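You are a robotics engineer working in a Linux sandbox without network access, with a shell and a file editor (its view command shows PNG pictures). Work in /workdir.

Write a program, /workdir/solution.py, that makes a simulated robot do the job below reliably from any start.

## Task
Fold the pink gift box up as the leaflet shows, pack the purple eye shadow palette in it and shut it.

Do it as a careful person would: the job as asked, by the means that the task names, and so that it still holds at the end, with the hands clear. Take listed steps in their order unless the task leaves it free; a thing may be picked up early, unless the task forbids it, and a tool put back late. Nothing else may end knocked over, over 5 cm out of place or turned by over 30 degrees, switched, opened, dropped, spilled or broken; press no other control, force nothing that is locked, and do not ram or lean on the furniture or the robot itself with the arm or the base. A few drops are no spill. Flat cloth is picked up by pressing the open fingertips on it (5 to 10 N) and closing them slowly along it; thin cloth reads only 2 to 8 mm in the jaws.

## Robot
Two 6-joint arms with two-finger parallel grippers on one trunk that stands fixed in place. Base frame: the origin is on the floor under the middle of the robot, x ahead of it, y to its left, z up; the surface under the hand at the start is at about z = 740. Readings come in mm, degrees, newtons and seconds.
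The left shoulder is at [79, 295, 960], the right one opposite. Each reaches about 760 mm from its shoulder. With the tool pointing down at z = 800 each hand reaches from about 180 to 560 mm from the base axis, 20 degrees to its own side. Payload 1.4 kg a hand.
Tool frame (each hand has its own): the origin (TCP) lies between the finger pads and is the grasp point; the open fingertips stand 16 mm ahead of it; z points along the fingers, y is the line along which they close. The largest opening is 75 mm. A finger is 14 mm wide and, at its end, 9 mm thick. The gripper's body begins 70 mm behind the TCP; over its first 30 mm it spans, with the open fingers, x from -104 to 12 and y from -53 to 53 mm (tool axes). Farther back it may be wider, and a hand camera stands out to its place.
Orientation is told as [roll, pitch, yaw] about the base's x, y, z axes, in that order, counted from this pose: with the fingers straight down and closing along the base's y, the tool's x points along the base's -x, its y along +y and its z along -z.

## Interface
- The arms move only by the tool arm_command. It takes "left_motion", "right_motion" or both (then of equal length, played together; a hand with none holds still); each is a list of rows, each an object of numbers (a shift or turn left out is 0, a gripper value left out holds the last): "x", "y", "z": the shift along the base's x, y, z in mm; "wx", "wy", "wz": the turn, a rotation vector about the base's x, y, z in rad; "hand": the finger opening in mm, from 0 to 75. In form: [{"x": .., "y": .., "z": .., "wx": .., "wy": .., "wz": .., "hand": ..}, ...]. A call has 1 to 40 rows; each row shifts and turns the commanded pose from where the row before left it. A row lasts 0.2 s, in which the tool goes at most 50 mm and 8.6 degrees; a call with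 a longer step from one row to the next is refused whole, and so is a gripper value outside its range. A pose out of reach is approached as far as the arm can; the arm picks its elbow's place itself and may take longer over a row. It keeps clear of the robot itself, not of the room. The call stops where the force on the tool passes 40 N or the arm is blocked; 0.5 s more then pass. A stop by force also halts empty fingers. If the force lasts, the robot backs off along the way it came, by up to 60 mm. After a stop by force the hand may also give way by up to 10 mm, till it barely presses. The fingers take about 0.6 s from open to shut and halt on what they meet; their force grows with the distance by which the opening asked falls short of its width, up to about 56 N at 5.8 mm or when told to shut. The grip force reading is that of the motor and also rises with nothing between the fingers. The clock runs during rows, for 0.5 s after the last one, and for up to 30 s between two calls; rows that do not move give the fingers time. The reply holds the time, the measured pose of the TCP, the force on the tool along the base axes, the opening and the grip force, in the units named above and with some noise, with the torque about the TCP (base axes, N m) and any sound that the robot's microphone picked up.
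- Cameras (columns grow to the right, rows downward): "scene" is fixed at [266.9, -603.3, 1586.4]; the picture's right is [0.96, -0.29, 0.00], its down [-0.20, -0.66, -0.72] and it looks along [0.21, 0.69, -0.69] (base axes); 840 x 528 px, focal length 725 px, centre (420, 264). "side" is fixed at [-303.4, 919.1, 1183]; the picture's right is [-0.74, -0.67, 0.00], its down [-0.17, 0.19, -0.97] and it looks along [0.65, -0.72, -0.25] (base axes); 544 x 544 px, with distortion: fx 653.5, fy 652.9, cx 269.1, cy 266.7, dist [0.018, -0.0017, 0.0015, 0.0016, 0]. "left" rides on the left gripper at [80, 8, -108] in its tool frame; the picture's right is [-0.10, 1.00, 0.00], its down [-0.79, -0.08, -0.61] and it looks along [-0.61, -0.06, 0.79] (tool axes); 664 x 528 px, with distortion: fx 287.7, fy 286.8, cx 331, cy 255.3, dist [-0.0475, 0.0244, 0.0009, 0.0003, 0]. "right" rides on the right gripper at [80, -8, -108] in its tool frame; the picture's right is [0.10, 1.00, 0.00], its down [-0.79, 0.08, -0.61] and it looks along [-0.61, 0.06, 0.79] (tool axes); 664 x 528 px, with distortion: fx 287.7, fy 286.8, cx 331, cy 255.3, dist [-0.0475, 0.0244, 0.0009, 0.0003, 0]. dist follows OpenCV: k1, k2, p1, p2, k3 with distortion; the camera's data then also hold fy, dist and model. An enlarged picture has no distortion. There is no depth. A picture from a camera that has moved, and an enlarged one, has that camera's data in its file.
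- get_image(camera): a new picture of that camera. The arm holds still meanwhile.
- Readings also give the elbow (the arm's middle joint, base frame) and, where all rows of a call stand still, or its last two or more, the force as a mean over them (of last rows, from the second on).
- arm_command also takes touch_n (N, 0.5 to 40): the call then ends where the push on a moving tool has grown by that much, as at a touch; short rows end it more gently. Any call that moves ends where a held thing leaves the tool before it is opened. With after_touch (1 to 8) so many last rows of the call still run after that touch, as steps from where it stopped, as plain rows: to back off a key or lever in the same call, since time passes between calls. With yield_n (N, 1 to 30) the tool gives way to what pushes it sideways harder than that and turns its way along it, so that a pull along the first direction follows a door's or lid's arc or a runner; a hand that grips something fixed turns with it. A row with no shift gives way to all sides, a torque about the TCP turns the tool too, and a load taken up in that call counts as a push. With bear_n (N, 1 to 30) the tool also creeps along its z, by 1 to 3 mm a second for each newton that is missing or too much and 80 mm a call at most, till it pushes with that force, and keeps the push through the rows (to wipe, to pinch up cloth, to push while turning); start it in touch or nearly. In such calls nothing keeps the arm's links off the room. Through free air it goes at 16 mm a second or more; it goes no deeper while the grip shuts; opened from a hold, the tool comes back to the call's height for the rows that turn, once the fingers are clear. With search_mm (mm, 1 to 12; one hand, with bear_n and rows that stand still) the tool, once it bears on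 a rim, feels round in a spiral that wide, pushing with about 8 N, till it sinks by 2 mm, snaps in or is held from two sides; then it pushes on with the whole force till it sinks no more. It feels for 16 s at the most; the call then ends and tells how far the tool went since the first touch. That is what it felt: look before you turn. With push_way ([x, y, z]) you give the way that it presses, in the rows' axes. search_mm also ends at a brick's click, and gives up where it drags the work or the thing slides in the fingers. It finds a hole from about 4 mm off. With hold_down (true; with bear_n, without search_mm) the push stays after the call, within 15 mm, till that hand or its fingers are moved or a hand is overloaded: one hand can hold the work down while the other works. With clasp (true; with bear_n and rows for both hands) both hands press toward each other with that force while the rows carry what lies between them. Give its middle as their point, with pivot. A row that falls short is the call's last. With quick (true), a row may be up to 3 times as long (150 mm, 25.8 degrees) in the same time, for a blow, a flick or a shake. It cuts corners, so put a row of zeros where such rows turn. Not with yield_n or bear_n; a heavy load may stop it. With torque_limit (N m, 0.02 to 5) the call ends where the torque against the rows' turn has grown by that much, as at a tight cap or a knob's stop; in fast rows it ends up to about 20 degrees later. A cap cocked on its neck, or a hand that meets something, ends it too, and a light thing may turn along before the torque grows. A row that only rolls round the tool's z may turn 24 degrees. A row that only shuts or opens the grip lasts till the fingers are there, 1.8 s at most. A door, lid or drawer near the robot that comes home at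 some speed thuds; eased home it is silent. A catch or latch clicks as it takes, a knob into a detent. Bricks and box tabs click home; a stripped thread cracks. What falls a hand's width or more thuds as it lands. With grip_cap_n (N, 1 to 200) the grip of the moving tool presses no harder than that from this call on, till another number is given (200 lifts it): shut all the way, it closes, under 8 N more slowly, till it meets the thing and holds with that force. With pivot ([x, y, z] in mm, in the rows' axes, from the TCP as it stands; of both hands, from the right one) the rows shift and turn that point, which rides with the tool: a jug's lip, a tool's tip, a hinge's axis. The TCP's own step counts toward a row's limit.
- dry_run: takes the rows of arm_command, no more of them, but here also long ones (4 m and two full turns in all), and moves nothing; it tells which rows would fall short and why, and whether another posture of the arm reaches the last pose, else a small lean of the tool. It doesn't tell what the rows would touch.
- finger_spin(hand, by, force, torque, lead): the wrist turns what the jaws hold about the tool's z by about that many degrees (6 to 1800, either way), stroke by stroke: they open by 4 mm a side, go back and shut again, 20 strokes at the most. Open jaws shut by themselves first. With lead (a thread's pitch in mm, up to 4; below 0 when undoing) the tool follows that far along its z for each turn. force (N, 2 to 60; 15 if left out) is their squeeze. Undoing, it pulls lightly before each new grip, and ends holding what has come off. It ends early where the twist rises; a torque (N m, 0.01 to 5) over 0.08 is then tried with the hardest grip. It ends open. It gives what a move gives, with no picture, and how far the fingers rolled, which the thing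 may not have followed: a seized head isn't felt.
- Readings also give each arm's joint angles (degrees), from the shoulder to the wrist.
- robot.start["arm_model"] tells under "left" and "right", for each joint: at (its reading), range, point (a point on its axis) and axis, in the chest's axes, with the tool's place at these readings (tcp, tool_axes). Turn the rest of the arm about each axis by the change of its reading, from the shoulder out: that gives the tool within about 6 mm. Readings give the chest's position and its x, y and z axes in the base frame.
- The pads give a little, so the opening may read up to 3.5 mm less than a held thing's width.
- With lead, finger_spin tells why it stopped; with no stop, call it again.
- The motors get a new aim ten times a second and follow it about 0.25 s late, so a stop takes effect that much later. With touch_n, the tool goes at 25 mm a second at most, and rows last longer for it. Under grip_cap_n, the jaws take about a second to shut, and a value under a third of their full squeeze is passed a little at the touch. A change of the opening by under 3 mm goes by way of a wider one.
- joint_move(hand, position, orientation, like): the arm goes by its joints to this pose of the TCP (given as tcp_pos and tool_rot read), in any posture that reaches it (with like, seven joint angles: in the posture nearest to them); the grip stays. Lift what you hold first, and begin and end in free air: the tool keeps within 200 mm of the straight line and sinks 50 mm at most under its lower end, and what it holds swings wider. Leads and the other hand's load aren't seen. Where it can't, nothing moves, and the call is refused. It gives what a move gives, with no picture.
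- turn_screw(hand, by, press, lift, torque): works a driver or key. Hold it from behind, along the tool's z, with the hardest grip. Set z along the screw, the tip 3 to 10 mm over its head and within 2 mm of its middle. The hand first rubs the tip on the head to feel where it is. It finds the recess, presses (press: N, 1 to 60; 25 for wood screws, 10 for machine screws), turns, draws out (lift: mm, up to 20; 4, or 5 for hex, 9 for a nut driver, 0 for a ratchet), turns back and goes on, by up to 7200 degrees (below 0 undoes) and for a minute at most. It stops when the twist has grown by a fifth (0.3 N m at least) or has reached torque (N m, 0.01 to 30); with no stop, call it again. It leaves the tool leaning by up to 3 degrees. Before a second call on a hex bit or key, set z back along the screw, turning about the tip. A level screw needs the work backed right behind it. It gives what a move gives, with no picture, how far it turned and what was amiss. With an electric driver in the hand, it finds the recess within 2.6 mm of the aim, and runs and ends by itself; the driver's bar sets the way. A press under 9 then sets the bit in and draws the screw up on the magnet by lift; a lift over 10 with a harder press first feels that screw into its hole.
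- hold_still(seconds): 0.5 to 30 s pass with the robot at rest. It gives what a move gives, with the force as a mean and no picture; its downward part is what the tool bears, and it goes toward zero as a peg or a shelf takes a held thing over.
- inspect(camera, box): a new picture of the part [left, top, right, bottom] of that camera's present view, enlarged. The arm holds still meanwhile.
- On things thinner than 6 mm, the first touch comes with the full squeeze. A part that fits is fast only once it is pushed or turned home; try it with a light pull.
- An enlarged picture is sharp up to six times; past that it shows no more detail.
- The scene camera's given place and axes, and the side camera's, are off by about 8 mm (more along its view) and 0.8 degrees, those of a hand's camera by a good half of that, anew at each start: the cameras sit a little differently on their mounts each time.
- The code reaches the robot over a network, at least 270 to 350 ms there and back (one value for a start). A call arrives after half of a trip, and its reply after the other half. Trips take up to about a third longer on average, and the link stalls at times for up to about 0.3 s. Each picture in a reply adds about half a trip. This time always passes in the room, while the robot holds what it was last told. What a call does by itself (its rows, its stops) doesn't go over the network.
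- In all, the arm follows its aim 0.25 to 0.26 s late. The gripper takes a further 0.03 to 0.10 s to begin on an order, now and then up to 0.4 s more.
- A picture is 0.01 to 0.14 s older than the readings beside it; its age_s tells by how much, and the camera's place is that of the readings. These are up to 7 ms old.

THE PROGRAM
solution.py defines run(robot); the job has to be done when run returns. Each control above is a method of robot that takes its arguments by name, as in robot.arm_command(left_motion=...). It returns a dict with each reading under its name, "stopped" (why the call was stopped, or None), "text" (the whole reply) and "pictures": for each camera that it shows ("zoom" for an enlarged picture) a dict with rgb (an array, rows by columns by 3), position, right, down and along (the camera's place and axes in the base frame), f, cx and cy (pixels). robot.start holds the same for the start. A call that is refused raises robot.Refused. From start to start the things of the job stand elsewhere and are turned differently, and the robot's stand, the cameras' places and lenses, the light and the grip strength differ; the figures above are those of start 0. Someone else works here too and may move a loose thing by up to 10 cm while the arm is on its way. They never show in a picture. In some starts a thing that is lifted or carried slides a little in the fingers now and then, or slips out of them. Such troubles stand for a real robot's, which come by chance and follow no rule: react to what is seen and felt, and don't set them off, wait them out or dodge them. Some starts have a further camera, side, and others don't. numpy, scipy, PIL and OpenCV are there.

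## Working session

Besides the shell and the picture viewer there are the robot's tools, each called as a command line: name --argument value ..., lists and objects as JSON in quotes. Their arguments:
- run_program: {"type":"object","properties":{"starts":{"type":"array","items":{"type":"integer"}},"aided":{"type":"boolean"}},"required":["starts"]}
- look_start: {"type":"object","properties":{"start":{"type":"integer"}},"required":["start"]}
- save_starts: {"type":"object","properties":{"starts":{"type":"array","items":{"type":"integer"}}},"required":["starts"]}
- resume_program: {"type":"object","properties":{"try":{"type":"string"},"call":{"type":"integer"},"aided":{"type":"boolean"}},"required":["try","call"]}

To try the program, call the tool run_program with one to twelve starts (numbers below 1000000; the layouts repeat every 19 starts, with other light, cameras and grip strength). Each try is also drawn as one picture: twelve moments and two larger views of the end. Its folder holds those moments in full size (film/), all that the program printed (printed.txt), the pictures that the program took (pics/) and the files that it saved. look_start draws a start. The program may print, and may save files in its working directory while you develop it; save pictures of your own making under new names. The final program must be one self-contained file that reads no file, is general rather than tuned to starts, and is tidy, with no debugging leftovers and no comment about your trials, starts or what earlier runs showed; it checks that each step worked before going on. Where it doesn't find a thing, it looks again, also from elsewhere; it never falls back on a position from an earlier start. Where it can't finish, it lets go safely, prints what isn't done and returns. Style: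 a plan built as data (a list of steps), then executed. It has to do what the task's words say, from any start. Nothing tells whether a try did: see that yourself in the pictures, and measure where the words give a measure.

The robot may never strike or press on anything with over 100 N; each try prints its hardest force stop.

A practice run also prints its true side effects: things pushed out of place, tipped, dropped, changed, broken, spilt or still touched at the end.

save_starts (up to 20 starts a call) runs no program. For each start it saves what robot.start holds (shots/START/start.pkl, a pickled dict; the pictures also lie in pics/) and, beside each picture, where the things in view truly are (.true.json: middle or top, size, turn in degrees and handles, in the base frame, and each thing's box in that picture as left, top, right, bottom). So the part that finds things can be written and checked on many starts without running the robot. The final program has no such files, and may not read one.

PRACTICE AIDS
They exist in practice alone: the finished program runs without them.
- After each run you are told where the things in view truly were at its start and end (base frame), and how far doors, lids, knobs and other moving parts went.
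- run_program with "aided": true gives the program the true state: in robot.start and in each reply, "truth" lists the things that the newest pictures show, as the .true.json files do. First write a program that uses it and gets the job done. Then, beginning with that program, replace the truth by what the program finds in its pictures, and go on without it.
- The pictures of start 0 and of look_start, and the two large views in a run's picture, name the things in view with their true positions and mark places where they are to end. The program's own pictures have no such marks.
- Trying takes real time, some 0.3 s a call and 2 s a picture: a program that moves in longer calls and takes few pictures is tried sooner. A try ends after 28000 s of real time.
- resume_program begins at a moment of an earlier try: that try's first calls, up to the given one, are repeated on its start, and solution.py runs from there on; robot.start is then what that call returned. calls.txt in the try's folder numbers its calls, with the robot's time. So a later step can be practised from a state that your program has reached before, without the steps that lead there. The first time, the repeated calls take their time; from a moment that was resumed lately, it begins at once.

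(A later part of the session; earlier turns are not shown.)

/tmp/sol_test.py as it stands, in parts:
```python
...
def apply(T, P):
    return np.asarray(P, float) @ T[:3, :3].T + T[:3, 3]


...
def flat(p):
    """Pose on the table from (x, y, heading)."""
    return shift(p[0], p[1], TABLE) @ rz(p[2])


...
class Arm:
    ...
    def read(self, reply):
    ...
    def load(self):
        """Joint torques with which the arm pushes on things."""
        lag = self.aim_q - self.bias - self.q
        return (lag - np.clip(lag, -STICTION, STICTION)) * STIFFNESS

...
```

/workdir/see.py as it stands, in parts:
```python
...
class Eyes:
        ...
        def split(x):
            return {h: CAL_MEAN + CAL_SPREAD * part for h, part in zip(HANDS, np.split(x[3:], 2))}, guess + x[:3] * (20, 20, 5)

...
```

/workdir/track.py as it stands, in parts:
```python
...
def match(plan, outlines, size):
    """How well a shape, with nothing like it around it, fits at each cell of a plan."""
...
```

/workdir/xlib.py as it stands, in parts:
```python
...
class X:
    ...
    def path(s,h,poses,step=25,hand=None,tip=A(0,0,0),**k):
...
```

```bash
cd /workdir && cat core.py && cat runs/060*212*/say.txt | head -60
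```

```text
from collections import namedtuple
from contextlib import suppress
from itertools import product

import cv2
import numpy as np
from scipy.optimize import least_squares
from scipy.spatial.transform import Rotation

HANDS = ("left", "right")
TABLE = 740.0
CENTRE = np.array([350.0, 145.0])


def vec(*a):
    return np.array(a, float)


def first(items):
    return items[0]


def sind(deg):
    return np.sin(np.radians(deg))


def cosd(deg):
    return np.cos(np.radians(deg))


def wrap(deg):
    return (deg + 180) % 360 - 180


def ramp(value, low, high):
    return np.clip((value - low) / (high - low), 0, 1)


def shift(x=0.0, y=0.0, z=0.0):
    T = np.eye(4)
    T[:3, 3] = x, y, z
    return T


def _turn(i, j, deg):
    T = np.eye(4)
    c, s = np.cos(np.radians(deg)), np.sin(np.radians(deg))
    T[i, i], T[i, j], T[j, i], T[j, j] = c, -s, s, c
    return T


def rx(deg):
    return _turn(1, 2, deg)


def ry(deg):
    return _turn(2, 0, deg)


def rz(deg):
    return _turn(0, 1, deg)


def twist(x):
    """Pose from a shift (mm) and a rotation vector (degrees)."""
    T = shift(*x[:3])
    T[:3, :3] = cv2.Rodrigues(np.radians(np.array(x[3:6], float)))[0]
    return T


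def untwist(T):
    return np.r_[T[:3, 3], np.degrees(Rotation.from_matrix(T[:3, :3]).as_rotvec())]


def inv(T):
    I = np.eye(4)
    I[:3, :3] = T[:3, :3].T
    I[:3, 3] = -T[:3, :3].T @ T[:3, 3]
    return I


def apply(T, P):
    return np.asarray(P, float) @ T[:3, :3].T + T[:3, 3]


def gap(A, B):
    """Shift and turn, in the common outer frame, that lead from pose A to pose B."""
    return np.r_[B[:3, 3] - A[:3, 3], untwist(B @ inv(A))[3:]]


def blend(A, B, u):
    d = gap(A, B) * u
    T = twist(np.r_[0, 0, 0, d[3:]]) @ A
    T[:3, 3] = A[:3, 3] + d[:3]
    return T


def flat(p):
    """Pose on the table from (x, y, heading)."""
    return shift(p[0], p[1], TABLE) @ rz(p[2])


def heading(v):
    return np.degrees(np.arctan2(v[1], v[0]))


DOWN = ry(180)
TIP = shift(z=16)
PRESS = vec(0, 0, -1, 0, 0, 0)
LINKS = (20.0, 264.0, 252.2, 74.0)
ELBOW_BEND = 13.76
WRIST_TO_TIP = shift(44, 0, 166.3) @ TIP
Q_LOW, Q_HIGH = vec(-148, -88, 18, -88, -88, -118), vec(148, 118, 175, 88, 88, 118)
HAND_BALLS = np.array([(-44, 0, -140, 72), (-26, 0, -70, 50)])
STAND = (170, 895)
STIFFNESS = np.radians(vec(80, 80, 80, 10, 10, 10))
STICTION = vec(0.1, 0.3, 0.2, 0.2, 0.15, 0.15)
CAL_MEAN = np.r_[np.zeros(18), 0.05, 0.05, 0.15, 0.5, 0.5, 0.5, 0]
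CAL_SPREAD = np.r_[2, 2, 2, 4, 3, 4, 4, 4, 7, .5, .5, .5, 10, 10, 5, 1, 1, .5, .01, .08, .1, .2, .2, .01, 3]


class Arm:
    def __init__(self, hand, start):
        self.hand, self.sign = hand, (-1 if hand == "left" else 1)
        self.root = shift(60, -300 * self.sign, 960)
        self.cal = CAL_MEAN.copy()
        along, right = vec(-0.609, 0.06 * self.sign, 0.791), vec(0.0975 * self.sign, 0.995, 0)
        along /= np.linalg.norm(along)
        right -= along * (right @ along)
        right /= np.linalg.norm(right)
        self.mount = shift(80, -8 * self.sign, -124)
        self.mount[:3, :3] = np.array([right, np.cross(along, right), along]).T
        self.read(start)
        self.aim_q = self.q.copy()
        self.bias = np.zeros(6)
        self.drag = np.zeros(6)
        self.goal, self.push = self.pose(), np.zeros(6)
        self.opening, self.lost = self.width, False

    def read(self, reply):
        h, j = self.hand, reply[self.hand + "_joint angles"]
        self.q = vec(self.sign * j[0], j[1], j[3], j[4], self.sign * (j[5] - 90), self.sign * j[6])
        r = reply[h + "_tool_rot"]
        q = self.solve(shift(*reply[h + "_tcp_pos"]) @ rz(r[2]) @ ry(r[1]) @ rx(r[0]) @ DOWN @ TIP)
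        if q is not None and np.abs(q - self.q).max() < 0.5:
            self.q = (self.q + q) / 2
        self.width = reply[h + "_grip_width"]

    def resync(self):
        self.aim_q, self.drag = self.q.copy(), np.zeros(6)
        self.goal, self.push, self.opening, self.lost = self.pose(), np.zeros(6), -9, True

    def trim(self, share):
        """In free air the readings show what the motors aim at: corrects the reckoned aim by a share of its error."""
        self.aim_q = self.aim_q + share * (self.q + self.drag + self.bias - self.aim_q)

    def recalibrate(self, cal):
        q = self.plan(self.goal, self.push)[0]
        self.cal = cal
        self.goal = self.true_pose(q, self.levers(q)[1])

    def chain(self, q):
        steps = (rz(q[0]), shift(LINKS[0]) @ ry(q[1]), shift(z=LINKS[1]) @ ry(q[2] - ELBOW_BEND),
                 shift(z=LINKS[2]) @ ry(q[3] + ELBOW_BEND), shift(z=LINKS[3]) @ rx(q[4]), rz(q[5]), WRIST_TO_TIP)
        frames = [self.root]
        for step in steps:
            frames.append(frames[-1] @ step)
        return np.array(frames[1:])

    def solve(self, T):
        w = (inv(self.root) @ T @ inv(WRIST_TO_TIP))[:3, 3]
        bearing = heading(w)
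        M = (rz(-bearing) @ T)[:3, :3]
        pitch = np.arctan2(M[0, 2], M[2, 2]) % (2 * np.pi)
        r, z = np.hypot(w[0], w[1]) - LINKS[0] - LINKS[3] * np.sin(pitch), w[2] - LINKS[3] * np.cos(pitch)
        c = (r * r + z * z - LINKS[1] ** 2 - LINKS[2] ** 2) / (2 * LINKS[1] * LINKS[2])
        if abs(c) > 1:
            return None
        elbow = np.arccos(c)
        shoulder = np.arctan2(r, z) - np.arctan2(LINKS[2] * np.sin(elbow), LINKS[1] + LINKS[2] * c)
        q = np.degrees(vec(0, shoulder, elbow, pitch - shoulder - elbow, -np.arcsin(M[1, 2]), np.arctan2(M[1, 0], M[1, 1])))
        return q + vec(bearing, 0, ELBOW_BEND, -ELBOW_BEND, 0, 0)

    def levers(self, q):
        """Joint torques (N m) for each newton at the fingertips, and those of the arm's weight."""
        C = self.chain(q)
        P, axes = C[:, :3, 3], C[np.arange(6), :3, [2, 1, 1, 1, 0, 2]]
        centres = np.array([(P[1] + P[2]) / 2, (P[2] + P[3]) / 2, (P[3] + P[4]) / 2, P[4], P[4] + 70 * axes[5]])
        weights = -9.81 * np.triu(np.ones((6, 6)))[:, 1:] * vec(1.2, 1.0, 0.45, 0.4, 0.6)
        arm = (weights[:, :, None] * (centres[None] - P[:6, None])).sum(1)
        return np.c_[np.cross(axes, P[6] - P[:6]), axes] / 1000, (axes[:, 0] * arm[:, 1] - axes[:, 1] * arm[:, 0]) / 1000

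    def _slip(self, cal):
        return self.root @ twist(cal[12:18]) @ inv(self.root)

    def true_pose(self, q, torque, cal=None):
        cal = self.cal if cal is None else cal
        return self._slip(cal) @ self.chain(q + cal[:6] + cal[18:24] * torque)[6] @ shift(z=cal[24])

    def pose(self):
        return self.true_pose(self.q, self.strain())

    def strain(self):
        return self.levers(self.q)[1] - self.load()

    def load(self):
        """Joint torques with which the arm pushes on things."""
        lag = self.aim_q - self.bias - self.q
        return (lag - np.clip(lag, -STICTION, STICTION)) * STIFFNESS

    def camera(self, cal=None):
        cal = self.cal if cal is None else cal
        return shift(z=-cal[24]) @ self.mount @ twist(cal[6:12])

    def plan(self, T, push):
        """Motor angles at which the fingertips truly are at T, and the aim that makes them push so."""
        q = self.solve(inv(self._slip(self.cal)) @ T @ shift(z=-self.cal[24]))
        if q is None:
            return None, None
        J, weight = self.levers(q)
        q = q - self.cal[:6] - self.cal[18:24] * (weight - J @ push)
        return q, q + J @ push / STIFFNESS

    def margin(self, T, push=np.zeros(6)):
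        q = self.plan(T, push)[1]
        if q is None:
            return -99
        x, _, z = apply(T, HAND_BALLS[:, :3]).T
        room = np.hypot(np.maximum(x - STAND[0], 0), np.maximum(z - STAND[1], 0)) - HAND_BALLS[:, 3]
        x, _, z = apply(T, self.mount[:3, 3])
        return min((q - Q_LOW).min(), (Q_HIGH - q).min(), room.min() + 4, max(x - 160, z - 960))

    def row(self, before, after):
        d = gap(self.chain(before)[6] @ inv(TIP), self.chain(after)[6] @ inv(TIP))
        return dict(zip(("x", "y", "z", "wx", "wy", "wz"), map(float, np.r_[d[:3], np.radians(d[3:])])))

    def force(self):
        """Push of the fingertips, from how far the joints lag behind their aim."""
        J = self.levers(self.q)[0][:, :3]
        w = 1 / (STICTION * STIFFNESS + 0.03)
        return np.linalg.lstsq(J * w[:, None], (self.aim_q - self.bias - self.q) * STIFFNESS * w, rcond=None)[0]

    def wrench(self):
        return np.linalg.solve(self.levers(self.q)[0], (self.aim_q - self.bias - self.q) * STIFFNESS)


class Trouble(Exception):
    pass


class Way:
    """A way point of the fingertips."""
    def __init__(self, T, push=(0, 0, 0), opening=None, speed=60, at=None, moment=(0, 0, 0), time=0):
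        lever = np.zeros(3) if at is None else at - T[:3, 3]
        self.push = np.array(push, float) if len(push) == 6 else np.r_[push, np.cross(lever, push) + moment]
        self.T, self.opening, self.speed, self.time = T, opening, speed, time


class Body:
    def __init__(self, robot):
        self.robot = robot
        self.arms = {h: Arm(h, robot.start) for h in HANDS}
        self.reply = robot.start
        self.clicks = 0

    def take(self, reply):
        self.reply = reply
        self.clicks += str(reply.get("heard")).count("click")
        for arm in self.arms.values():
            arm.read(reply)

    def _track(self, arm, ways):
        out, T, push, opening = [], arm.goal, arm.push, None
        for way in ways:
            d = gap(T, way.T)
            n = int(np.ceil(max(1, np.linalg.norm(d[:3]) / (0.2 * way.speed), np.linalg.norm(d[3:]) / min(7, 0.07 * way.speed),
                                np.linalg.norm((way.push - push)[:3]) / 2.5, way.time / 0.2) - 1e-6))
            for u in np.arange(1, n + 1) / n:
                width = way.opening if opening is None or way.opening is None else opening + u * (way.opening - opening)
                out.append((blend(T, way.T, u), push + u * (way.push - push), width))
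            T, push, opening = way.T, way.push, way.opening
        return out

    def _rows(self, arm, track):
        rows, states = [], []
        last_q, aim, drag, opening = arm.plan(arm.goal, arm.push)[0], arm.aim_q, arm.drag, arm.opening
        for T, push, width in track:
            q, want = arm.plan(T, push)
            if q is None or (want < Q_LOW - 2).any() or (want > Q_HIGH - 1).any():
                raise Trouble("the %s arm cannot reach %s" % (arm.hand, T[:3, 3].round()))
            drag = np.clip(drag + (q - last_q), -STICTION, STICTION)
            want = want + drag + arm.bias
            row = arm.row(aim, want)
            if width is not None and (abs(width - opening) >= 3 or (width in (0, 75) and width != opening)):
                row["hand"] = opening = float(np.clip(width, 0, 75))
            rows.append(row)
            states.append((T, push, opening, want, drag))
            last_q, aim = q, want
        return rows, states

    def move(self, cap=None, **ways):
        options = {} if cap is None else {"grip_cap_n": cap}
        tracks = {h: self._track(self.arms[h], w) for h, w in ways.items()}
        n = max(map(len, tracks.values()))
        plans = {h: self._rows(self.arms[h], t + t[-1:] * (n - len(t))) for h, t in tracks.items()}
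        for i in range(0, n, 40):
            self.take(self.robot.arm_command(**{h + "_motion": rows[i:i + 40] for h, (rows, _) in plans.items()}, **options))
            for h, (_, states) in plans.items():
                arm = self.arms[h]
                arm.goal, arm.push, arm.opening, arm.aim_q, arm.drag = states[min(i + 40, n) - 1]
            if self.reply["stopped"] or "short" in self.reply["text"]:
                for h in HANDS if self.reply["stopped"] else plans:
                    self.arms[h].resync()
                return False
        return True

    def allows(self, hand, ways):
        """Whether the arm can pass these way points without meeting the robot itself."""
        arm = self.arms[hand]
        aims = [arm.aim_q] + [arm.plan(way.T, way.push)[1] for way in ways]
        if any(q is None for q in aims):
            return False
        return "short" not in self.robot.dry_run(**{hand + "_motion": list(map(arm.row, aims, aims[1:]))[:40]})["text"]

    def wait(self, seconds):
        self.take(self.robot.hold_still(seconds=seconds))

    def free(self, cap=None, **ways):
        """A move that ends in free air, where an arm that was stopped finds its aim again."""
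        done = self.move(cap, **ways)
        for h in ways:
            arm = self.arms[h]
            if done and arm.lost:
                arm.trim(1)
                arm.goal, arm.lost = arm.pose(), False
        return done

    def settle(self, hand, within=1.0, tries=3):
        """In free air: bring the fingertips to their goal in spite of the joints' friction."""
        arm = self.arms[hand]
        for _ in range(tries):
            if np.linalg.norm(gap(arm.pose(), arm.goal)[:3]) < within:
                break
            miss = arm.plan(arm.goal, arm.push)[0] - arm.q
            keep, arm.bias = arm.bias, arm.bias + miss
            self.move(**{hand: [Way(arm.goal, arm.push)]})
            arm.bias = keep
   BLANK [258. 125. -30.] err [-16.   2.   1.]
4 step slide the blank to the middle
   12 press [-0. 78.  0.] tilt 0 F [ 0. -0. -9.] w 0.0 g 29 
   BLANK [274. 107. -35.] err [-20.   5.  -1.]
18 step slide the blank to the middle
   26 press [-0. 77. -0.] tilt -0 F [  0.   0. -10.] w 0.0 g 37 
   BLANK [282.  99. -35.] err [-16.   4.   0.]
32 step slide the blank to the middle
   40 press [-0. 78.  0.] tilt -0 F [  0.   0. -10.] w 0.0 g 41 
   BLANK [286.  99. -35.] err [-16.   3.   0.]
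46 step slide the blank to the middle
   54 press [ 1. 78. -0.] tilt 0 F [-0.  0. -9.] w 0.0 g 41 
   BLANK [286.  99. -35.] err [-16.   3.   0.]
60 step slide the blank to the middle
   68 press [-1. 77. -0.] tilt 0 F [ 0.  0. -9.] w 0.2 g 40 
   BLANK [286.  99. -35.] err [-16.   3.   0.]
74 step slide the blank to the middle
   82 press [ 0. 77. -0.] tilt -0 F [  0.   0. -10.] w 0.2 g 41 
   BLANK [282.  99. -35.] err [-19.   5.   0.]
```

```bash
cd /workdir && ls runs/060_start212 && cat runs/060_start212/calls.txt | cut -c1-220 | head -40; cat dev.py; cat see.py
```

```text
calls.txt
film
film.png
lens.pkl
log.pkl
looks.pkl
pics
printed.txt
say.txt
solution.py
states.pkl
1 4.5 s arm_command
2 8.9 s arm_command
3 9.2 s get_image
4 10.3 s get_image
5 11.4 s dry_run
6 15.3 s arm_command
7 15.6 s get_image
8 20.0 s arm_command
9 20.5 s dry_run
10 24.4 s arm_command
11 26.8 s arm_command
12 29.3 s arm_command
13 31.3 s arm_command
14 33.0 s arm_command
15 34.2 s arm_command
16 38.1 s arm_command
17 38.4 s get_image
18 39.4 s get_image
19 40.4 s dry_run
20 44.3 s arm_command
21 44.7 s get_image
22 49.0 s arm_command
23 49.3 s dry_run
24 53.2 s arm_command
25 55.7 s arm_command
26 58.1 s arm_command
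27 59.7 s arm_command
28 61.4 s arm_command
29 62.6 s arm_command
30 66.5 s arm_command
31 66.8 s get_image
32 67.7 s get_image
33 68.5 s dry_run
34 72.4 s arm_command
35 72.7 s get_image
36 77.1 s arm_command
37 77.7 s dry_run
38 81.6 s arm_command
39 84.1 s arm_command
40 86.5 s arm_command
from job import *
import pickle,time
np.set_printoptions(suppress=True,precision=1,linewidth=170)
SHORT={'pink gift box':'box','purple eye shadow palette':'pal','left side':'sideL','right side':'sideR','left front ear':'fearL','right front ear':'fearR','left back ear':'bearL','right back ear':'bearR','front wall':'front','wall top':'top','inner wall':'inner','back wall':'back','lid':'lid','lid flap':'flap','left lid wing':'wingL','right lid wing':'wingR','folded lilac t-shirt':'shirt'}
class Spy:
    """wraps the robot and keeps the newest truth"""
    def __init__(s,robot): s._r=robot; s.start=robot.start; s.Refused=robot.Refused; s.T={}; s.clock=0; s.calls=0; s.states={}; s.log={}; s.job=None; s.looks=[]; s.pics=[]; s.note(robot.start)
    def note(s,r):
        s.clock=r.get('clock',s.clock)
        for t in r.get('truth',[])[::-1]:
            n=SHORT.get(t['name']) or SHORT.get(t['name'].replace('pink gift box ',''))
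            if n: s.T[n]=dict(t,at=s.clock)
    def __getattr__(s,n):
        def f(**k):
            r=getattr(s._r,n)(**k); s.note(r); s.calls+=1; s.log[s.calls]=(n,{a:b for a,b in r.items() if a not in('pictures','truth')},{m:t['now'] for m,t in s.T.items() if 'now' in t and t['at']==s.clock})
            extra=[l[:130] for l in r['text'].split('\n') if l and not l.startswith(('left_','right_','chest','clock')) and 'joints allow' not in l and 'stops so far' not in l and 'held thing' not in l] if n=='arm_command' else 0
            if extra: say('   NOTE',s.calls,extra)
            return r
        return f
    def snap(s):
        j=s.job; s.states[s.calls]=pickle.dumps(({h:j.arms[h].__dict__ for h in HANDS},{k:v for k,v in j.eyes.__dict__.items() if k not in('body','robot','arms','views')},s.T,{k:v for k,v in j.__dict__.items() if k not in('body','eyes','arms')},j.body.clicks))
    def box(s,n='box'): b=s.T[n]; return vec(*b['centre'][:2],b['yaw'])
    def ang(s,*ns): return ' '.join('%s=%s%s'%(n,s.T[n]['now'] if n in s.T else None,'' if n in s.T and s.T[n]['at']==s.clock else '?') for n in ns)
LINES=[]
def say(*a): LINES.append(' '.join(map(str,a))); (ECHO and print(*a))
ECHO=False
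def unflat(T): return vec(T[0,3],T[1,3],heading(T[:2,0]))
def pack(v): return (cv2.imencode('.jpg',v.rgb,[1,94,cv2.IMWRITE_JPEG_SAMPLING_FACTOR,cv2.IMWRITE_JPEG_SAMPLING_FACTOR_444])[1],v.f,v.c,v.pose)
class Watch(Eyes):
    """the real eyes, with a record of what they saw"""
    W=np.eye(4)
    def calibrate(s):
        r=super().calibrate()
        if 'box' in s.robot.T: s.W=flat(s.box)@inv(flat(s.robot.box()))
        return r
    def true(s,n='box'): return unflat(s.W@flat(s.robot.box(n))) if n in s.robot.T else np.full(3,np.nan)
    def record(s,kind,views,**k):
        r=s.robot; r.looks.append(dict(kind=kind,call=r.calls,views=[pack(v) for v in views],box=s.true(),palette=s.true('pal'),angles={n:r.T[n]['now'] for n in HINGES if n in r.T},before=(s.box,dict(s.angles)),moved=set(s.moved),**k))
    def view(s,camera):
        v=super().view(camera)
        if not s.__dict__.get('surveying'): s.record(camera,[v])
        return v
    def show(s,tag,views,fit):
        s.record('fit',views,fit=fit); r=s.robot; q,place,angles=fit; t={n:r.T[n]['now'] for n in HINGES if n in r.T}
        d=place-s.true(); d[2]=wrap(d[2])
        bad=['%s %.0f/%.0f'%(n,angles[n],t.get(n,np.nan)) for n in HINGES if n in s.moved or abs(angles[n]-t.get(n,angles[n]))>6]
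        say('   FIT',r.calls,'t=%d'%r.clock,'q %.2f'%q,place.round(),'err',d.round(1),', '.join(bad))
class Dev(Job):
    aborts=(); offset=0; drops=()
    def travel(s,hand,T,opening=None,height=None):
        if height and s.drops and s.eyes.angles['back']>10:
            d,s.drops=s.drops[0],s.drops[1:]; B=s.eyes.base()
            super().travel(hand,B@shift(d[0],d[1])@rz(d[2])@inv(B)@T,opening,height)
            s.go(hand,Way(s.arms[hand].goal,opening=66,time=.6),cap=200); s.go(hand,Way(shift(z=30)@s.arms[hand].goal)); s.go(hand,Way(s.arms[hand].goal,opening=0,time=.8))
            r=s.body.robot; say('DROP',d,'->',unflat(inv(flat(r.box()))@flat(r.box('pal'))).round(),r.T['pal']['centre'][2]); raise Trouble('drop')
        super().travel(hand,T,opening,height)
    def lid_pusher(s,hand,opening):
        push=super().lid_pusher(hand,opening); d=shift(*s.hinge('back')[:3,0]*s.offset*(opening>0))
        def f(*a,**k): w=push(*a,**k); w.T=d@w.T; return w
        return f
    def measure_arms(s):
        s.eyes.surveying=True
        try: super().measure_arms()
        finally: s.eyes.surveying=False
    def look(s,palette=False):
        super().look(palette); e=s.eyes
        if not s.measured: say('   BLANK',e.box.round(),'err',(e.box-e.true()).round())
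        if palette: say('   PAL',e.palette.round(),'true',e.true('pal').round(),s.body.robot.T.get('pal',{}).get('centre',[0]*3)[2])
    def show(s,tag,hand=None,H=None,*names):
        r=s.body.robot
        if tag=='LOOK': return r.snap()
        if tag=='left':
            seen=TableView(s.eyes.view('right'),s.eyes.angles['back']>30).find_palette(s.eyes.box); return say('   LEFT',r.calls,None if seen is None else seen.round(),'true',s.eyes.true('pal').round(),r.T['pal']['centre'][2])
        if isinstance(hand,str) and hand=='lid':
            B=s.eyes.W@flat(r.box()); H1=B@shift(0,56.6,FACE)@rz(90); tilt=lambda h:heading(-(H1[:3,:3].T@s.arms[h].pose()[:3,2])[::-2])
            say('  ',r.calls,tag,*['%s %s t%.0f F%s'%(h[0],(inv(H1)@s.arms[h].pose())[:3,3].round(),tilt(h),(H[:3,:3].T@s.arms[h].force()).round()) for h in HANDS],r.ang('back','lid','flap'),'slid',unflat(inv(H)@H1)[[0,2]].round(),'z',r.T['box']['centre'][2],'pal',unflat(inv(flat(r.box()))@flat(r.box('pal')))[:2].round())
            if s.aborts and s.aborts[0]==tag: s.aborts=s.aborts[1:]; s.offset=0; raise Trouble('practice abort')
            return
        if not(isinstance(hand,str) and hand in HANDS): return say(r.calls,tag,hand,*([H,*names] if H is not None else []))
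        a=s.arms[hand]; T=inv(H)@a.pose()
        say('  ',r.calls,tag,T[:3,3].round(),'tilt %.0f'%np.degrees(np.arcsin(T[0,2])),'F',(H[:3,:3].T@a.force()).round(),'w %.1f g %.0f'%(a.width,s.body.reply[hand+'_grasp_force']),r.ang(*names+(('top','front') if 'inner' in names else ())).replace('fear','f').replace('side','s'))
def session(f,eyes_class=None):
    def run(robot):
        robot=Spy(robot); body=Body(robot); eyes=(eyes_class or Watch)(body); robot.job=job=Dev(body,eyes)
        if robot.start['clock']>0:
            name,call=open('/workdir/resume.txt').read().split(); robot.calls=int(call)
            robot.states={k:v for k,v in pickle.load(open('/workdir/runs/%s/states.pkl'%name,'rb')).items() if k<=robot.calls}
            a,e,T,j,body.clicks=pickle.loads(robot.states[robot.calls]); eyes.__dict__.update(e); job.__dict__.update(j); robot.T={**T,**robot.T}
            robot.start=dict(robot.start,pictures=pickle.load(open('/workdir/runs/%s/lens.pkl'%name,'rb')))
            for h in HANDS:
                arm=body.arms[h]; q=arm.q.copy(); arm.__dict__.update(a[h])
                if np.abs(q-arm.q).max()>.5: say('replay differs',h,q-arm.q); arm.read(robot.start); arm.resync()
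        pickle.dump({h:{k:v for k,v in p.items() if k!='rgb'} for h,p in robot.start['pictures'].items()},open('lens.pkl','wb'))
        try: f(job)
        except Trouble as e: print('TROUBLE',e)
        except Exception:
            import traceback; print(traceback.format_exc()[-900:])
        finally:
            for n,x in(('states',robot.states),('log',robot.log),('looks',robot.looks)): pickle.dump(x,open(n+'.pkl','wb'))
            open('say.txt','w').write('\n'.join(LINES)+'\n')
    return run
from track import *

FINGER_ENDS = np.array([(x, y, 0) for x in (-7, 7) for y in (-8, 8)])
ZOOM = {"left": (370, 294), "right": (265, 211)}
PICTURE = vec(664, 528)


class Eyes:
    """What is known of the box and the palette, and the ways to find it out."""

    def __init__(self, body):
        self.robot, self.arms = body.robot, body.arms
        self.box = self.palette = self.doubted = self.room = None
        self.angles, self.moved = dict.fromkeys(HINGES, 0.0), set()
        self.fix = {hand: np.eye(4) for hand in HANDS}
        self.shots, self.touches = [], []

    def base(self):
        return flat(self.box)

    def middle(self):
        return apply(self.base(), MIDDLE)[:2]

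    def curl(self):
        """How far the inner wall is turned against the front wall."""
        return self.angles["top"] + self.angles["inner"]

    def palette_in_box(self):
        return self.angles["back"] > 30 and np.linalg.norm((self.palette - self.box)[:2]) < 55

    def camera(self, hand):
        return self.arms[hand].pose() @ self.arms[hand].camera()

    def view(self, camera):
        view = View(self.robot.get_image(camera=camera)["pictures"][camera])
        if camera in HANDS:
            view.pose = self.camera(camera)
        return view

    def close_view(self, hand):
        """An enlarged picture of the box from a hand's camera."""
        lens, size, pose = self.robot.start["pictures"][hand], vec(*ZOOM[hand]), self.camera(hand)
        P = apply(inv(pose) @ self.base(), (CORNERS @ frames(self.angles).transpose(0, 2, 1))[..., :3].reshape(-1, 3))
        uv = lens["f"] * P[:, :2] / np.maximum(P[:, 2:], 1) + (lens["cx"], lens["cy"])
        corner = np.clip((uv.min(0) + uv.max(0) - size) / 2, 0, PICTURE - size).round()
        box = [int(side) for side in np.r_[corner, corner + size]]
        view = View(self.robot.inspect(camera=hand, box=box)["pictures"]["zoom"])
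        view.pose = pose @ self.fix[hand]
        return view

    def find_blank(self, cameras=("scene", "left", "right")):
        """Finds the flat blank anywhere on the table."""
        found = []
        for camera in cameras:
            found += search_table([self.view(camera)], self.angles)
            if found[-1][0] > 0.9:
                break
        score, place = max(found, key=first)
        if score > 0.7:
            self.box = place
        return score > 0.7

    def find_box(self):
        """Follows the box from where it was; failing that, searches the table for it."""
        views = [self.close_view(hand) for hand in HANDS]
        fits = [track(views, self.box, self.angles, self.moved)]
        self.show("fit", views, fits[0])
        if fits[0][0] < 0.92:
            fits.append(track(views, fits[0][1], self.angles, HINGES))
        if max(map(first, fits)) < 0.88:
            wide = [self.view(hand) for hand in HANDS]
            guesses = [track(wide, place, self.angles, self.moved) for _, place in search_table(wide, self.angles, 3)]
            known, self.box = self.box, max(guesses, key=first)[1]
            fits.append(track([self.close_view(hand) for hand in HANDS], self.box, self.angles, self.moved))
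            self.box = known
        quality, place, angles = max(fits, key=first)
        if quality > 0.75:
            self.box, self.angles, self.moved = vec(*place[:2], wrap(place[2])), angles, set()
        return quality > 0.75

    def find_palette(self):
        """Finds the palette in the box or on the table, and notes where the table is free."""
        for camera in ("right", "scene", "left"):
            table = TableView(self.view(camera))
            in_box = camera == "right" and self.angles["back"] > 30 and table.palette_share(self.box) > 0.25
            place = self.box.copy() if in_box else table.find_palette(self.palette)
            if place is not None:
                self.palette, self.room = place, table.room(place)
                return True
        return False

    def palette_below(self, hand):
        """The palette's place as a hand over it sees it. If glare hides it, two looks from afar that agree will do."""
        seen = TableView(self.view(hand), self.palette_in_box()).find_palette(self.palette)
        if seen is None and self.doubted is not None and np.linalg.norm((self.palette - self.doubted)[:2]) < 8:
            seen = self.palette
        self.doubted = self.palette if seen is None else None
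        return seen

    def room_for(self, place):
        """How much room the palette, and the hand that holds it, would have at a place."""
        distances = []
        for plan, half in zip(self.room, (PALETTE[:2] + (0, 8), (100, 40))):
            x, y = np.int32((rim_of(place, half) - AREA[:2]) / CELL).T
            distances.append(plan[y.clip(0, plan.shape[0] - 1), x.clip(0, plan.shape[1] - 1)].min())
        return min(distances[0], 10 + 2 * distances[1])

    def finger_room(self, place):
        """How far the box's standing parts stay from open fingers that take the palette at a place."""
        P = np.einsum("nij,nj->ni", (inv(flat(place)) @ self.base() @ frames(self.angles))[RIM_PANEL], RIM)
        return (np.abs(P[P[:, 2] > 8, :2]) - (50, 52)).max(1).min(initial=99)

    def survey(self, hand, view):
        """Measures the hand camera's pose over the flat blank and keeps it for the calibration."""
        arm, place = self.arms[hand], slide([view], self.box, self.angles)[1]
        correction, covariance = align(view, place, (15.0, 4.0), (40, 30, 15, 8, 4, 3))
        if correction is not None:
            weight = np.linalg.inv(np.linalg.cholesky(covariance + np.diag(np.repeat((0.5, 0.15), 3) ** 2)))
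            self.shots.append((hand, arm.q.copy(), arm.levers(arm.q)[1], inv(flat(place)) @ view.pose @ correction, weight))

    def calibrate(self):
        """Fits the errors of both arms to the surveyed camera poses and the touches; returns what each still misses."""
        arms, guess = self.arms, self.box

        def split(x):
            return {h: CAL_MEAN + CAL_SPREAD * part for h, part in zip(HANDS, np.split(x[3:], 2))}, guess + x[:3] * (20, 20, 5)

        def misses(x):
            cal, box = split(x)
            seen = [weight @ untwist(inv(flat(box) @ pose) @ arms[h].true_pose(q, load, cal[h]) @ arms[h].camera(cal[h]))
                    for h, q, load, pose, weight in self.shots]
            felt = [[2 * (apply(arms[h].true_pose(q, load, cal[h]), FINGER_ENDS)[:, 2].min() - TABLE - CARD)]
                    for h, q, load in self.touches]
            return seen + felt

        start = np.concatenate([np.zeros(3)] + [(arms[h].cal - CAL_MEAN) / CAL_SPREAD for h in HANDS])
        x = least_squares(lambda x: np.concatenate(misses(x) + [x]), start, max_nfev=6).x
        cal, self.box = split(x)
        for hand in HANDS:
            arms[hand].recalibrate(cal[hand])
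        return np.array([np.linalg.norm(miss) for miss in misses(x)])

    def fix_cameras(self):
        """Takes out what error is left of the resting cameras' poses."""
        for hand in HANDS:
            correction = align(self.close_view(hand), self.box, (1.0, 0.3), (15, 8, 4, 3))[0]
            if correction is not None:
                self.fix[hand] = self.fix[hand] @ correction

    def show(self, *a): pass
```

```bash
cd /workdir && grep -h -A3 "step slide the blank" runs/05[0-9]*/say.txt runs/060*/say.txt | grep -E "BLANK|press" | head -10; for f in runs/05[0-9]*/say.txt runs/060*/say.txt; do echo -n "$(dirname $f | sed 's/runs.//'):$(grep -c 'step slide the blank' $f) "; done
```

```text
   10 press [-1. 78. -3.] tilt -0 F [ 0. -0. -9.] w 0.0 g 40 
   BLANK [388.  95.   5.] err [-10.   8.   3.]
   21 press [ 0. 78. -1.] tilt 0 F [-0. -0. -9.] w 0.0 g 43 
   BLANK [360.  99.   5.] err [-11.   6.   2.]
   8 press [-2. 77.  1.] tilt -0 F [ 0.  0. -9.] w 0.0 g 40 
   BLANK [310. 115. -35.] err [-4. 10.  0.]
   8 press [ 1. 81. -1.] tilt 0 F [ 0.  0. -9.] w 0.1 g 42 
   BLANK [377.  94.  40.] err [-13.  12.   2.]
   8 press [ 2. 77. -3.] tilt -0 F [-0.  0. -9.] w 0.0 g 38 
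   BLANK [ 324.  164. -100.] err [9. 2. 0.]
050_start58:2 050_start60:1 050_start62:1 050_start64:1 050_start65:2 050_start67:2 050_start68:1 050_start70:1 050_start71:1 050_start72:1 050_start74:2 050_start75:1 054_start103:2 054_start108:1 054_start114:3 054_start116:2 054_start117:1 054_start118:2 054_start119:1 054_start120:1 055_start121:1 055_start123:2 055_start124:1 055_start125:2 055_start126:1 055_start128:2 055_start129:1 055_start131:2 056_start134:1 056_start138:1 056_start139:1 056_start141:2 056_start143:2 056_start148:1 057_start152:2 057_start154:2 057_start155:1 057_start156:1 057_start161:2 057_start165:1 057_start168:1 057_start170:1 058_start171:2 058_start172:2 058_start173:2 058_start174:1 058_start175:1 058_start176:1 058_start177:1 058_start178:2 058_start179:2 058_start180:1 058_start181:2 058_start182:1 060_start211:2 060_start212:6 060_start213:1 060_start214:1 
```

```bash
cd /workdir && export OMP_NUM_THREADS=1 && cat > /tmp/dr.py <<'E'
import sys,pickle,glob,re
sys.path.insert(0,'/workdir')
import numpy as np
np.set_printoptions(suppress=True,precision=1,linewidth=170)
from job import *
for d in sorted(glob.glob('/workdir/runs/05[0-9]*')+glob.glob('/workdir/runs/060*')):
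    try:
        L=open(d+'/say.txt').read().split('\n'); log=pickle.load(open(d+'/log.pkl','rb'))
    except Exception: continue
    out=[]
    blanks=[]
    for i,l in enumerate(L):
        if 'step measure' in l: break
        m=re.match(r'\s+BLANK \[(.*?)\] err \[(.*?)\]',l)
        if m:
            b=np.array(m[1].split(),float); e=np.array(m[2].split(),float)
            blanks.append((b,b-e))
        m=re.match(r'\s+(\d+) press',l)
        if m:
            c=int(m[1]); a,b=log[c][1],log[c+1][1]
            h=max(HANDS,key=lambda h:-a[h+'_tcp_pos'][2])
            out.append((h,np.array(a[h+'_tcp_pos']),np.array(b[h+'_tcp_pos'])-a[h+'_tcp_pos'],np.array(b[h+'_ft_force'])))
    for k,(h,p,dp,F) in enumerate(out):
        if k+1>=len(blanks): break
        mid=lambda b:apply(flat(b),MIDDLE)[:2]
        want=CENTRE-mid(blanks[k][0]); got=mid(blanks[k+1][1])-mid(blanks[k][1])
        print(d[-12:],h[0],p,'want',want,'%.0f'%np.linalg.norm(want),'tip',dp,'blank',got,'left est %.0f true %.0f'%(np.linalg.norm(CENTRE-mid(blanks[k+1][0])),np.linalg.norm(CENTRE-mid(blanks[k+1][1]))))
E
python /tmp/dr.py
```

```text
/050_start58 l [467.7 171.7 757.3] want [-114.    5.] 114 tip [-107.7    1.9    0.3] blank [-77.1   3. ] left est 34 true 48
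/050_start58 l [385.9 171.2 757.6] want [-34.1   5.2] 34 tip [-35.9   4.6   0.6] blank [-27.8   6. ] left est 6 true 20
/050_start60 l [310.8 198.8 758.3] want [ 57.5 -27. ] 64 tip [ 64.1 -29.    0.3] blank [ 42.6 -19.7] left est 16 true 11
/050_start62 l [321.6 105.5 757.6] want [ 9.9 60.5] 61 tip [14.  64.3  0.2] blank [ 7.2 47. ] left est 17 true 30
/050_start64 l [461.1 177.8 757.3] want [-73.8 -39.1] 84 tip [-71.1 -40.4   0.8] blank [-58.4 -27.1] left est 21 true 13
/050_start65 l [482.6 225.7 756.1] want [-169.8  -63. ] 181 tip [-163.7  -65.7    1.5] blank [-125.4  -38.4] left est 50 true 73
/050_start65 l [424.7 157.3 755.9] want [-41.8 -27. ] 50 tip [-41.4 -31.3   1.3] blank [-28.3 -17.7] left est 15 true 41
/050_start67 l [482.9  81.2 758.9] want [-145.6   33.3] 149 tip [-137.5   31.5    0. ] blank [-113.6   25.5] left est 30 true 38
/050_start67 l [371.  108.2 758. ] want [-30.    4.8] 30 tip [-33.3   4.4   0.6] blank [-25.7   4.3] left est 7 true 16
/050_start68 l [453.7  87.4 757.6] want [-130.2   69. ] 147 tip [-127.2   66.4    0.2] blank [-109.   56.] left est 27 true 34
/050_start70 l [471.  213.3 758. ] want [-89.9 -50.8] 103 tip [-88.  -53.6   0.7] blank [-75. -44.] left est 18 true 34
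/050_start71 l [424.6  73.6 758.3] want [-106.5   96.9] 144 tip [-104.7   96.9    0. ] blank [-91.5  83.6] left est 21 true 16
/050_start72 l [339.6 199.3 758.2] want [-17.7 -50.8] 54 tip [-16.5 -53.3   0.5] blank [-14.3 -41.3] left est 7 true 21
/050_start74 l [493.7 196.  758.4] want [-182.3  -67.4] 194 tip [-175.   -72.     0.9] blank [-140.2  -50.1] left est 46 true 65
/050_start74 l [425.5 177.3 758. ] want [-41.8 -19. ] 46 tip [-38.8 -22.4   0.8] blank [-29.7 -16.6] left est 14 true 41
/050_start75 l [402.9  32.7 760.5] want [-53.7  85.4] 101 tip [-78.  102.3  -1.1] blank [-61.9  77.6] left est 28 true 8
054_start103 l [513.4 221.5 756.1] want [-198.   -55.5] 206 tip [-190.9  -59.2    1.3] blank [-137.7  -33.2] left est 82 true 65
054_start103 l [458.2 168.  755.8] want [-74.3 -34.6] 82 tip [-73.5 -39.2   1.3] blank [-52.  -21.1] left est 24 true 13
054_start108 l [475.2 196.9 757.9] want [-93.9 -34.8] 100 tip [-91.5 -36.6   0.7] blank [-81.6 -30.9] left est 14 true 35
054_start114 l [473.4  98.7 758.3] want [-118.2  -35. ] 123 tip [-145.9   28.2    0.8] blank [-96.8  17.3] left est 55 true 42
054_start114 l [371.  118.2 758.2] want [-21.7 -50.6] 55 tip [-49.7  13.5   0.8] blank [-34.3   9.7] left est 64 true 44
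054_start114 l [307.9 194.2 757.9] want [ 14.3 -62.6] 64 tip [ 15.9 -62.9   0.7] blank [ 12.3 -47.7] left est 15 true 5
054_start116 l [531.6 123.9 759. ] want [-166.5   49. ] 174 tip [-160.9   49.6   -0.8] blank [-118.8   38.6] left est 51 true 50
054_start116 l [414.8 165.1 758.4] want [-50.4   8.7] 51 tip [-48.6   8.2   0.4] blank [-37.5   7.5] left est 14 true 14
054_start117 l [323.2 177.4 758.8] want [45.5 -7. ] 46 tip [46.7 -6.8 -0.3] blank [34.3 -5.8] left est 10 true 21
054_start118 l [480.1  59.4 760.5] want [-145.5  113. ] 184 tip [-144.4  113.3   -0.4] blank [-114.    95.5] left est 38 true 27
054_start118 l [370.2 152.6 757.1] want [-34.2  17.1] 38 tip [-36.8  18.1   0.2] blank [-29.3  15.1] left est 6 true 8
054_start119 l [349.7  73.5 757.8] want [-18.1  92.5] 94 tip [-12.8  94.6  -0.3] blank [-13.  75.] left est 18 true 8
054_start120 l [332.2 244.8 757.5] want [ 22. -67.] 71 tip [ 25.2 -70.4   0.3] blank [ 17.4 -51.1] left est 15 true 8
055_start121 l [456.9 171.3 756.9] want [-69.8 -31.1] 76 tip [-66.7 -34.8   1.1] blank [-51.4 -21.1] left est 23 true 22
055_start123 l [430.5 126.5 757.7] want [-122.3    9.2] 123 tip [-112.9    4.3    0.6] blank [-92.7  -1.9] left est 34 true 56
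055_start123 l [416.3 128.8 757.5] want [-29.8  17.1] 34 tip [-23.6  15.6   0.4] blank [-22.  13.] left est 8 true 35
055_start124 l [483.9 106.1 758.7] want [-145.6    9.3] 146 tip [-141.8    5.8    0.6] blank [-113.9    5.2] left est 26 true 40
055_start125 l [449.9  93.9 757.4] want [-126.    64.5] 142 tip [-119.1   59.4    0.3] blank [-103.   50.] left est 31 true 40
055_start125 l [352.3 145.9 757.6] want [-29.7   8.6] 31 tip [-32.    7.5   0.5] blank [-25.   8.] left est 6 true 16
055_start126 l [426.8 176.2 759.1] want [-105.7  -26.8] 109 tip [-98.8 -31.5   0.5] blank [-78.5 -24.3] left est 22 true 60
055_start128 l [410.5  72.8 758.7] want [-65.9 129.5] 145 tip [-90.   97.9  -0.3] blank [-81.5  83.4] left est 39 true 25
055_start128 l [388.4 109.7 758.2] want [-38.5  -3.1] 39 tip [-11.7  13.8   0.1] blank [-8.5 10.6] left est 29 true 16
055_start129 l [371.5 178.4 758.4] want [-49.7 -30.8] 58 tip [-50.5 -34.7   0.8] blank [-42. -27.] left est 12 true 21
055_start131 l [497.1 163.4 758.2] want [-186.3  -35.4] 190 tip [-177.6  -40.6    1.1] blank [-146.8  -38.7] left est 43 true 59
055_start131 l [427.5 146.7 758.3] want [-42.5   5.4] 43 tip [-39.5   4.4   0.6] blank [-33.   3.] left est 11 true 27
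056_start134 l [488.5 134.1 757.7] want [-137.9   45.2] 145 tip [-131.8   44.4   -0.6] blank [-106.6   37. ] left est 26 true 27
056_start138 l [325.1  92.7 757.9] want [ 5.9 72.5] 73 tip [10.  78.7 -0.5] blank [ 4.8 63.5] left est 16 true 15
056_start139 l [332.1 227.3 757.4] want [ 22. -51.] 56 tip [ 25.1 -53.3   0.3] blank [ 17.6 -38.1] left est 11 true 21
056_start141 l [524.2 238.4 759.9] want [-213.8  -75. ] 227 tip [-205.3  -76.     2. ] blank [-176.8  -54. ] left est 38 true 21
056_start141 l [417.5 158.9 756.4] want [-30.5 -23.4] 38 tip [-32.8 -27.9   0.8] blank [-24.2 -16.8] left est 11 true 9
056_start143 l [478.9  88.6 758.8] want [-141.6   25.3] 144 tip [-135.2   23.1    0.5] blank [-109.9   17.2] left est 35 true 42
056_start143 l [372.3 103.6 758.1] want [-34.    8.8] 35 tip [-35.6   9.8   0.6] blank [-27.7   8.3] left est 4 true 15
056_start148 l [339.  224.  758.3] want [-17.7 -74.8] 77 tip [-14.7 -77.    0.3] blank [-12.3 -62.3] left est 13 true 27
057_start152 l [459.2 129.9 757.8] want [-134.2   -3. ] 134 tip [-132.2   -3.3    1.4] blank [-90.   -2.9] left est 46 true 34
057_start152 l [370.6 127.5 758.4] want [-46.2   1. ] 46 tip [-47.4  -1.1   0.6] blank [-29.3  -0.3] left est 14 true 13
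057_start154 l [507.1 111.9 759. ] want [-142.5   61. ] 155 tip [-136.1   59.2   -1. ] blank [-97.5  44.8] left est 49 true 68
057_start154 l [413.7 156.4 758.7] want [-46.   17.2] 49 tip [-42.9  15.9   0.3] blank [-33.7  12.3] left est 14 true 33
057_start155 l [308.  202.  758.5] want [ 61.5 -31. ] 69 tip [ 67.1 -32.1   0.3] blank [ 50.6 -23.7] left est 12 true 7
057_start156 l [475.  89. 757.] want [-137.5   81. ] 160 tip [-135.    82.     0.1] blank [-112.3   75.6] left est 27 true 40
057_start161 l [442.3 121.3 757.7] want [-133.8   17.1] 135 tip [-125.7   12.6    0.5] blank [-99.7   5.1] left est 35 true 49
057_start161 l [419.9 134.2 757.8] want [-34.   9.] 35 tip [-32.6   8.5   0.5] blank [-27.    9.2] left est 6 true 24
057_start165 l [493.7 231.8 758.1] want [-114.5  -66.9] 133 tip [-111.7  -71.5    0.6] blank [-90.5 -53.6] left est 24 true 17
057_start168 l [447.5 176.  756.7] want [-65.9 -51.2] 83 tip [-63.2 -56.6   1.1] blank [-43.4 -33.9] left est 27 true 25
057_start170 l [383.7  53.1 759.9] want [-61.7  77.4] 99 tip [-57.1  76.3  -0.3] blank [-47.5  61.3] left est 22 true 29
058_start171 l [436.3 153.4 757.8] want [-110.   -26.5] 113 tip [-110.7  -30.2    1.4] blank [-78.6 -16.7] left est 31 true 43
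058_start171 l [356.8 131.9 758.2] want [-30.   -6.5] 31 tip [-34.7  -8.    0.9] blank [-23.  -4.] left est 10 true 21
058_start172 l [464.8 157.9 757.6] want [-110.   17.] 111 tip [-105.3   16.6    0.1] blank [-72.1  14. ] left est 39 true 51
058_start172 l [390.1 166.2 757.2] want [-38.1   9.2] 39 tip [-35.3   8.9   0.6] blank [-27.8   9. ] left est 6 true 25
058_start173 l [532.  100.6 759. ] want [-166.5   73. ] 182 tip [-165.2   72.7   -0.9] blank [-129.9   56.5] left est 44 true 35
058_start173 l [405.7 152.8 758.8] want [-38.   21.2] 44 tip [-37.1  20.7   0.1] blank [-31.  15.] left est 8 true 14
058_start174 l [304.1 194.4 758.7] want [ 65.5 -23. ] 69 tip [ 73.8 -25.7   0.2] blank [ 44.6 -16.7] left est 23 true 8
058_start175 l [474.3  67.9 760.4] want [-137.5  105. ] 173 tip [-139.3  105.7   -0.5] blank [-112.3   91.9] left est 28 true 30
058_start176 l [333.7  81.4 757.7] want [-2.1 84.5] 85 tip [ 1.3 88.9  0. ] blank [-2.8 67. ] left est 17 true 8
058_start177 l [332.3 240.5 757.4] want [ 22. -63.] 67 tip [ 26.3 -66.5   0.5] blank [ 16.4 -44.1] left est 19 true 15
058_start178 l [444.  187.9 756.8] want [-57.8 -47.1] 75 tip [-54.4 -50.5   1.5] blank [-43.3 -35.3] left est 39 true 24
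058_start178 l [424.7 128.1 757.5] want [-38.3   8.8] 39 tip [-40.2   9.6   0.5] blank [-32.  10.] left est 24 true 13
058_start179 l [512.3 214.  755.6] want [-198.   -47.5] 204 tip [-189.8  -52.4    1.7] blank [-168.   -39.9] left est 31 true 37
058_start179 l [413.9 136.5 756.3] want [-29.8  -7. ] 31 tip [-33.1  -9.2   1. ] blank [-22.3  -2.7] left est 9 true 24
058_start180 l [466.3 130.7 757.5] want [-118.3   21.2] 120 tip [-144.6    2.7    0.6] blank [-118.8    1.4] left est 21 true 30
058_start181 l [483.4  90.3 758.8] want [-145.6   25.3] 148 tip [-136.2   19.7    0.5] blank [-103.9   15.2] left est 38 true 48
058_start181 l [377.1 108.2 758.2] want [-38.    4.8] 38 tip [-36.2   2.6   0.5] blank [-28.7   3.3] left est 14 true 19
058_start182 l [460.6 102.4 757.4] want [-137.5   49.4] 146 tip [-133.6   47.4    0.6] blank [-113.2   43.2] left est 27 true 31
060_start211 l [530.8  92.3 759.5] want [-166.5   81. ] 185 tip [-161.6   80.7   -1.4] blank [-130.8   62.5] left est 38 true 34
060_start211 l [401.1 155.5 758.4] want [-34.   17.2] 38 tip [-27.8  14.4   0.5] blank [-22.  11.] left est 15 true 19
060_start212 l [340.7 203.5 758.3] want [ 69.5 -19. ] 72 tip [ 30.2 -30.7   0.4] blank [ 22.  -22.3] left est 50 true 31
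060_start212 l [367.  180.9 758.4] want [50.2  1.1] 50 tip [  7.2 -12.6   0.4] blank [ 4.6 -7.4] left est 43 true 29
060_start212 l [370.7 169.2 758.8] want [42.2  9.1] 43 tip [ 5.7  2.9 -0.1] blank [4. 1.] left est 39 true 25
060_start212 l [375.6 172.7 758.5] want [38.2  9.1] 39 tip [-1.6 -2.9  0.2] blank [0. 0.] left est 39 true 25
060_start212 l [374.4 172.5 758.6] want [38.2  9.1] 39 tip [-1.6 -2.3  0.1] blank [0. 0.] left est 39 true 25
060_start212 l [374.8 172.5 758.3] want [38.2  9.1] 39 tip [-1.9 -4.1  0.6] blank [-1. -2.] left est 43 true 27
060_start213 l [469.8  63.  760.5] want [-133.5  109. ] 172 tip [-132.7  109.3   -0.8] blank [-109.7   95.4] left est 27 true 32
060_start214 l [333.6 102.8 757.5] want [-2.1 64.5] 65 tip [ 2.  66.8  0.1] blank [-0.4 53.5] left est 13 true 22
```

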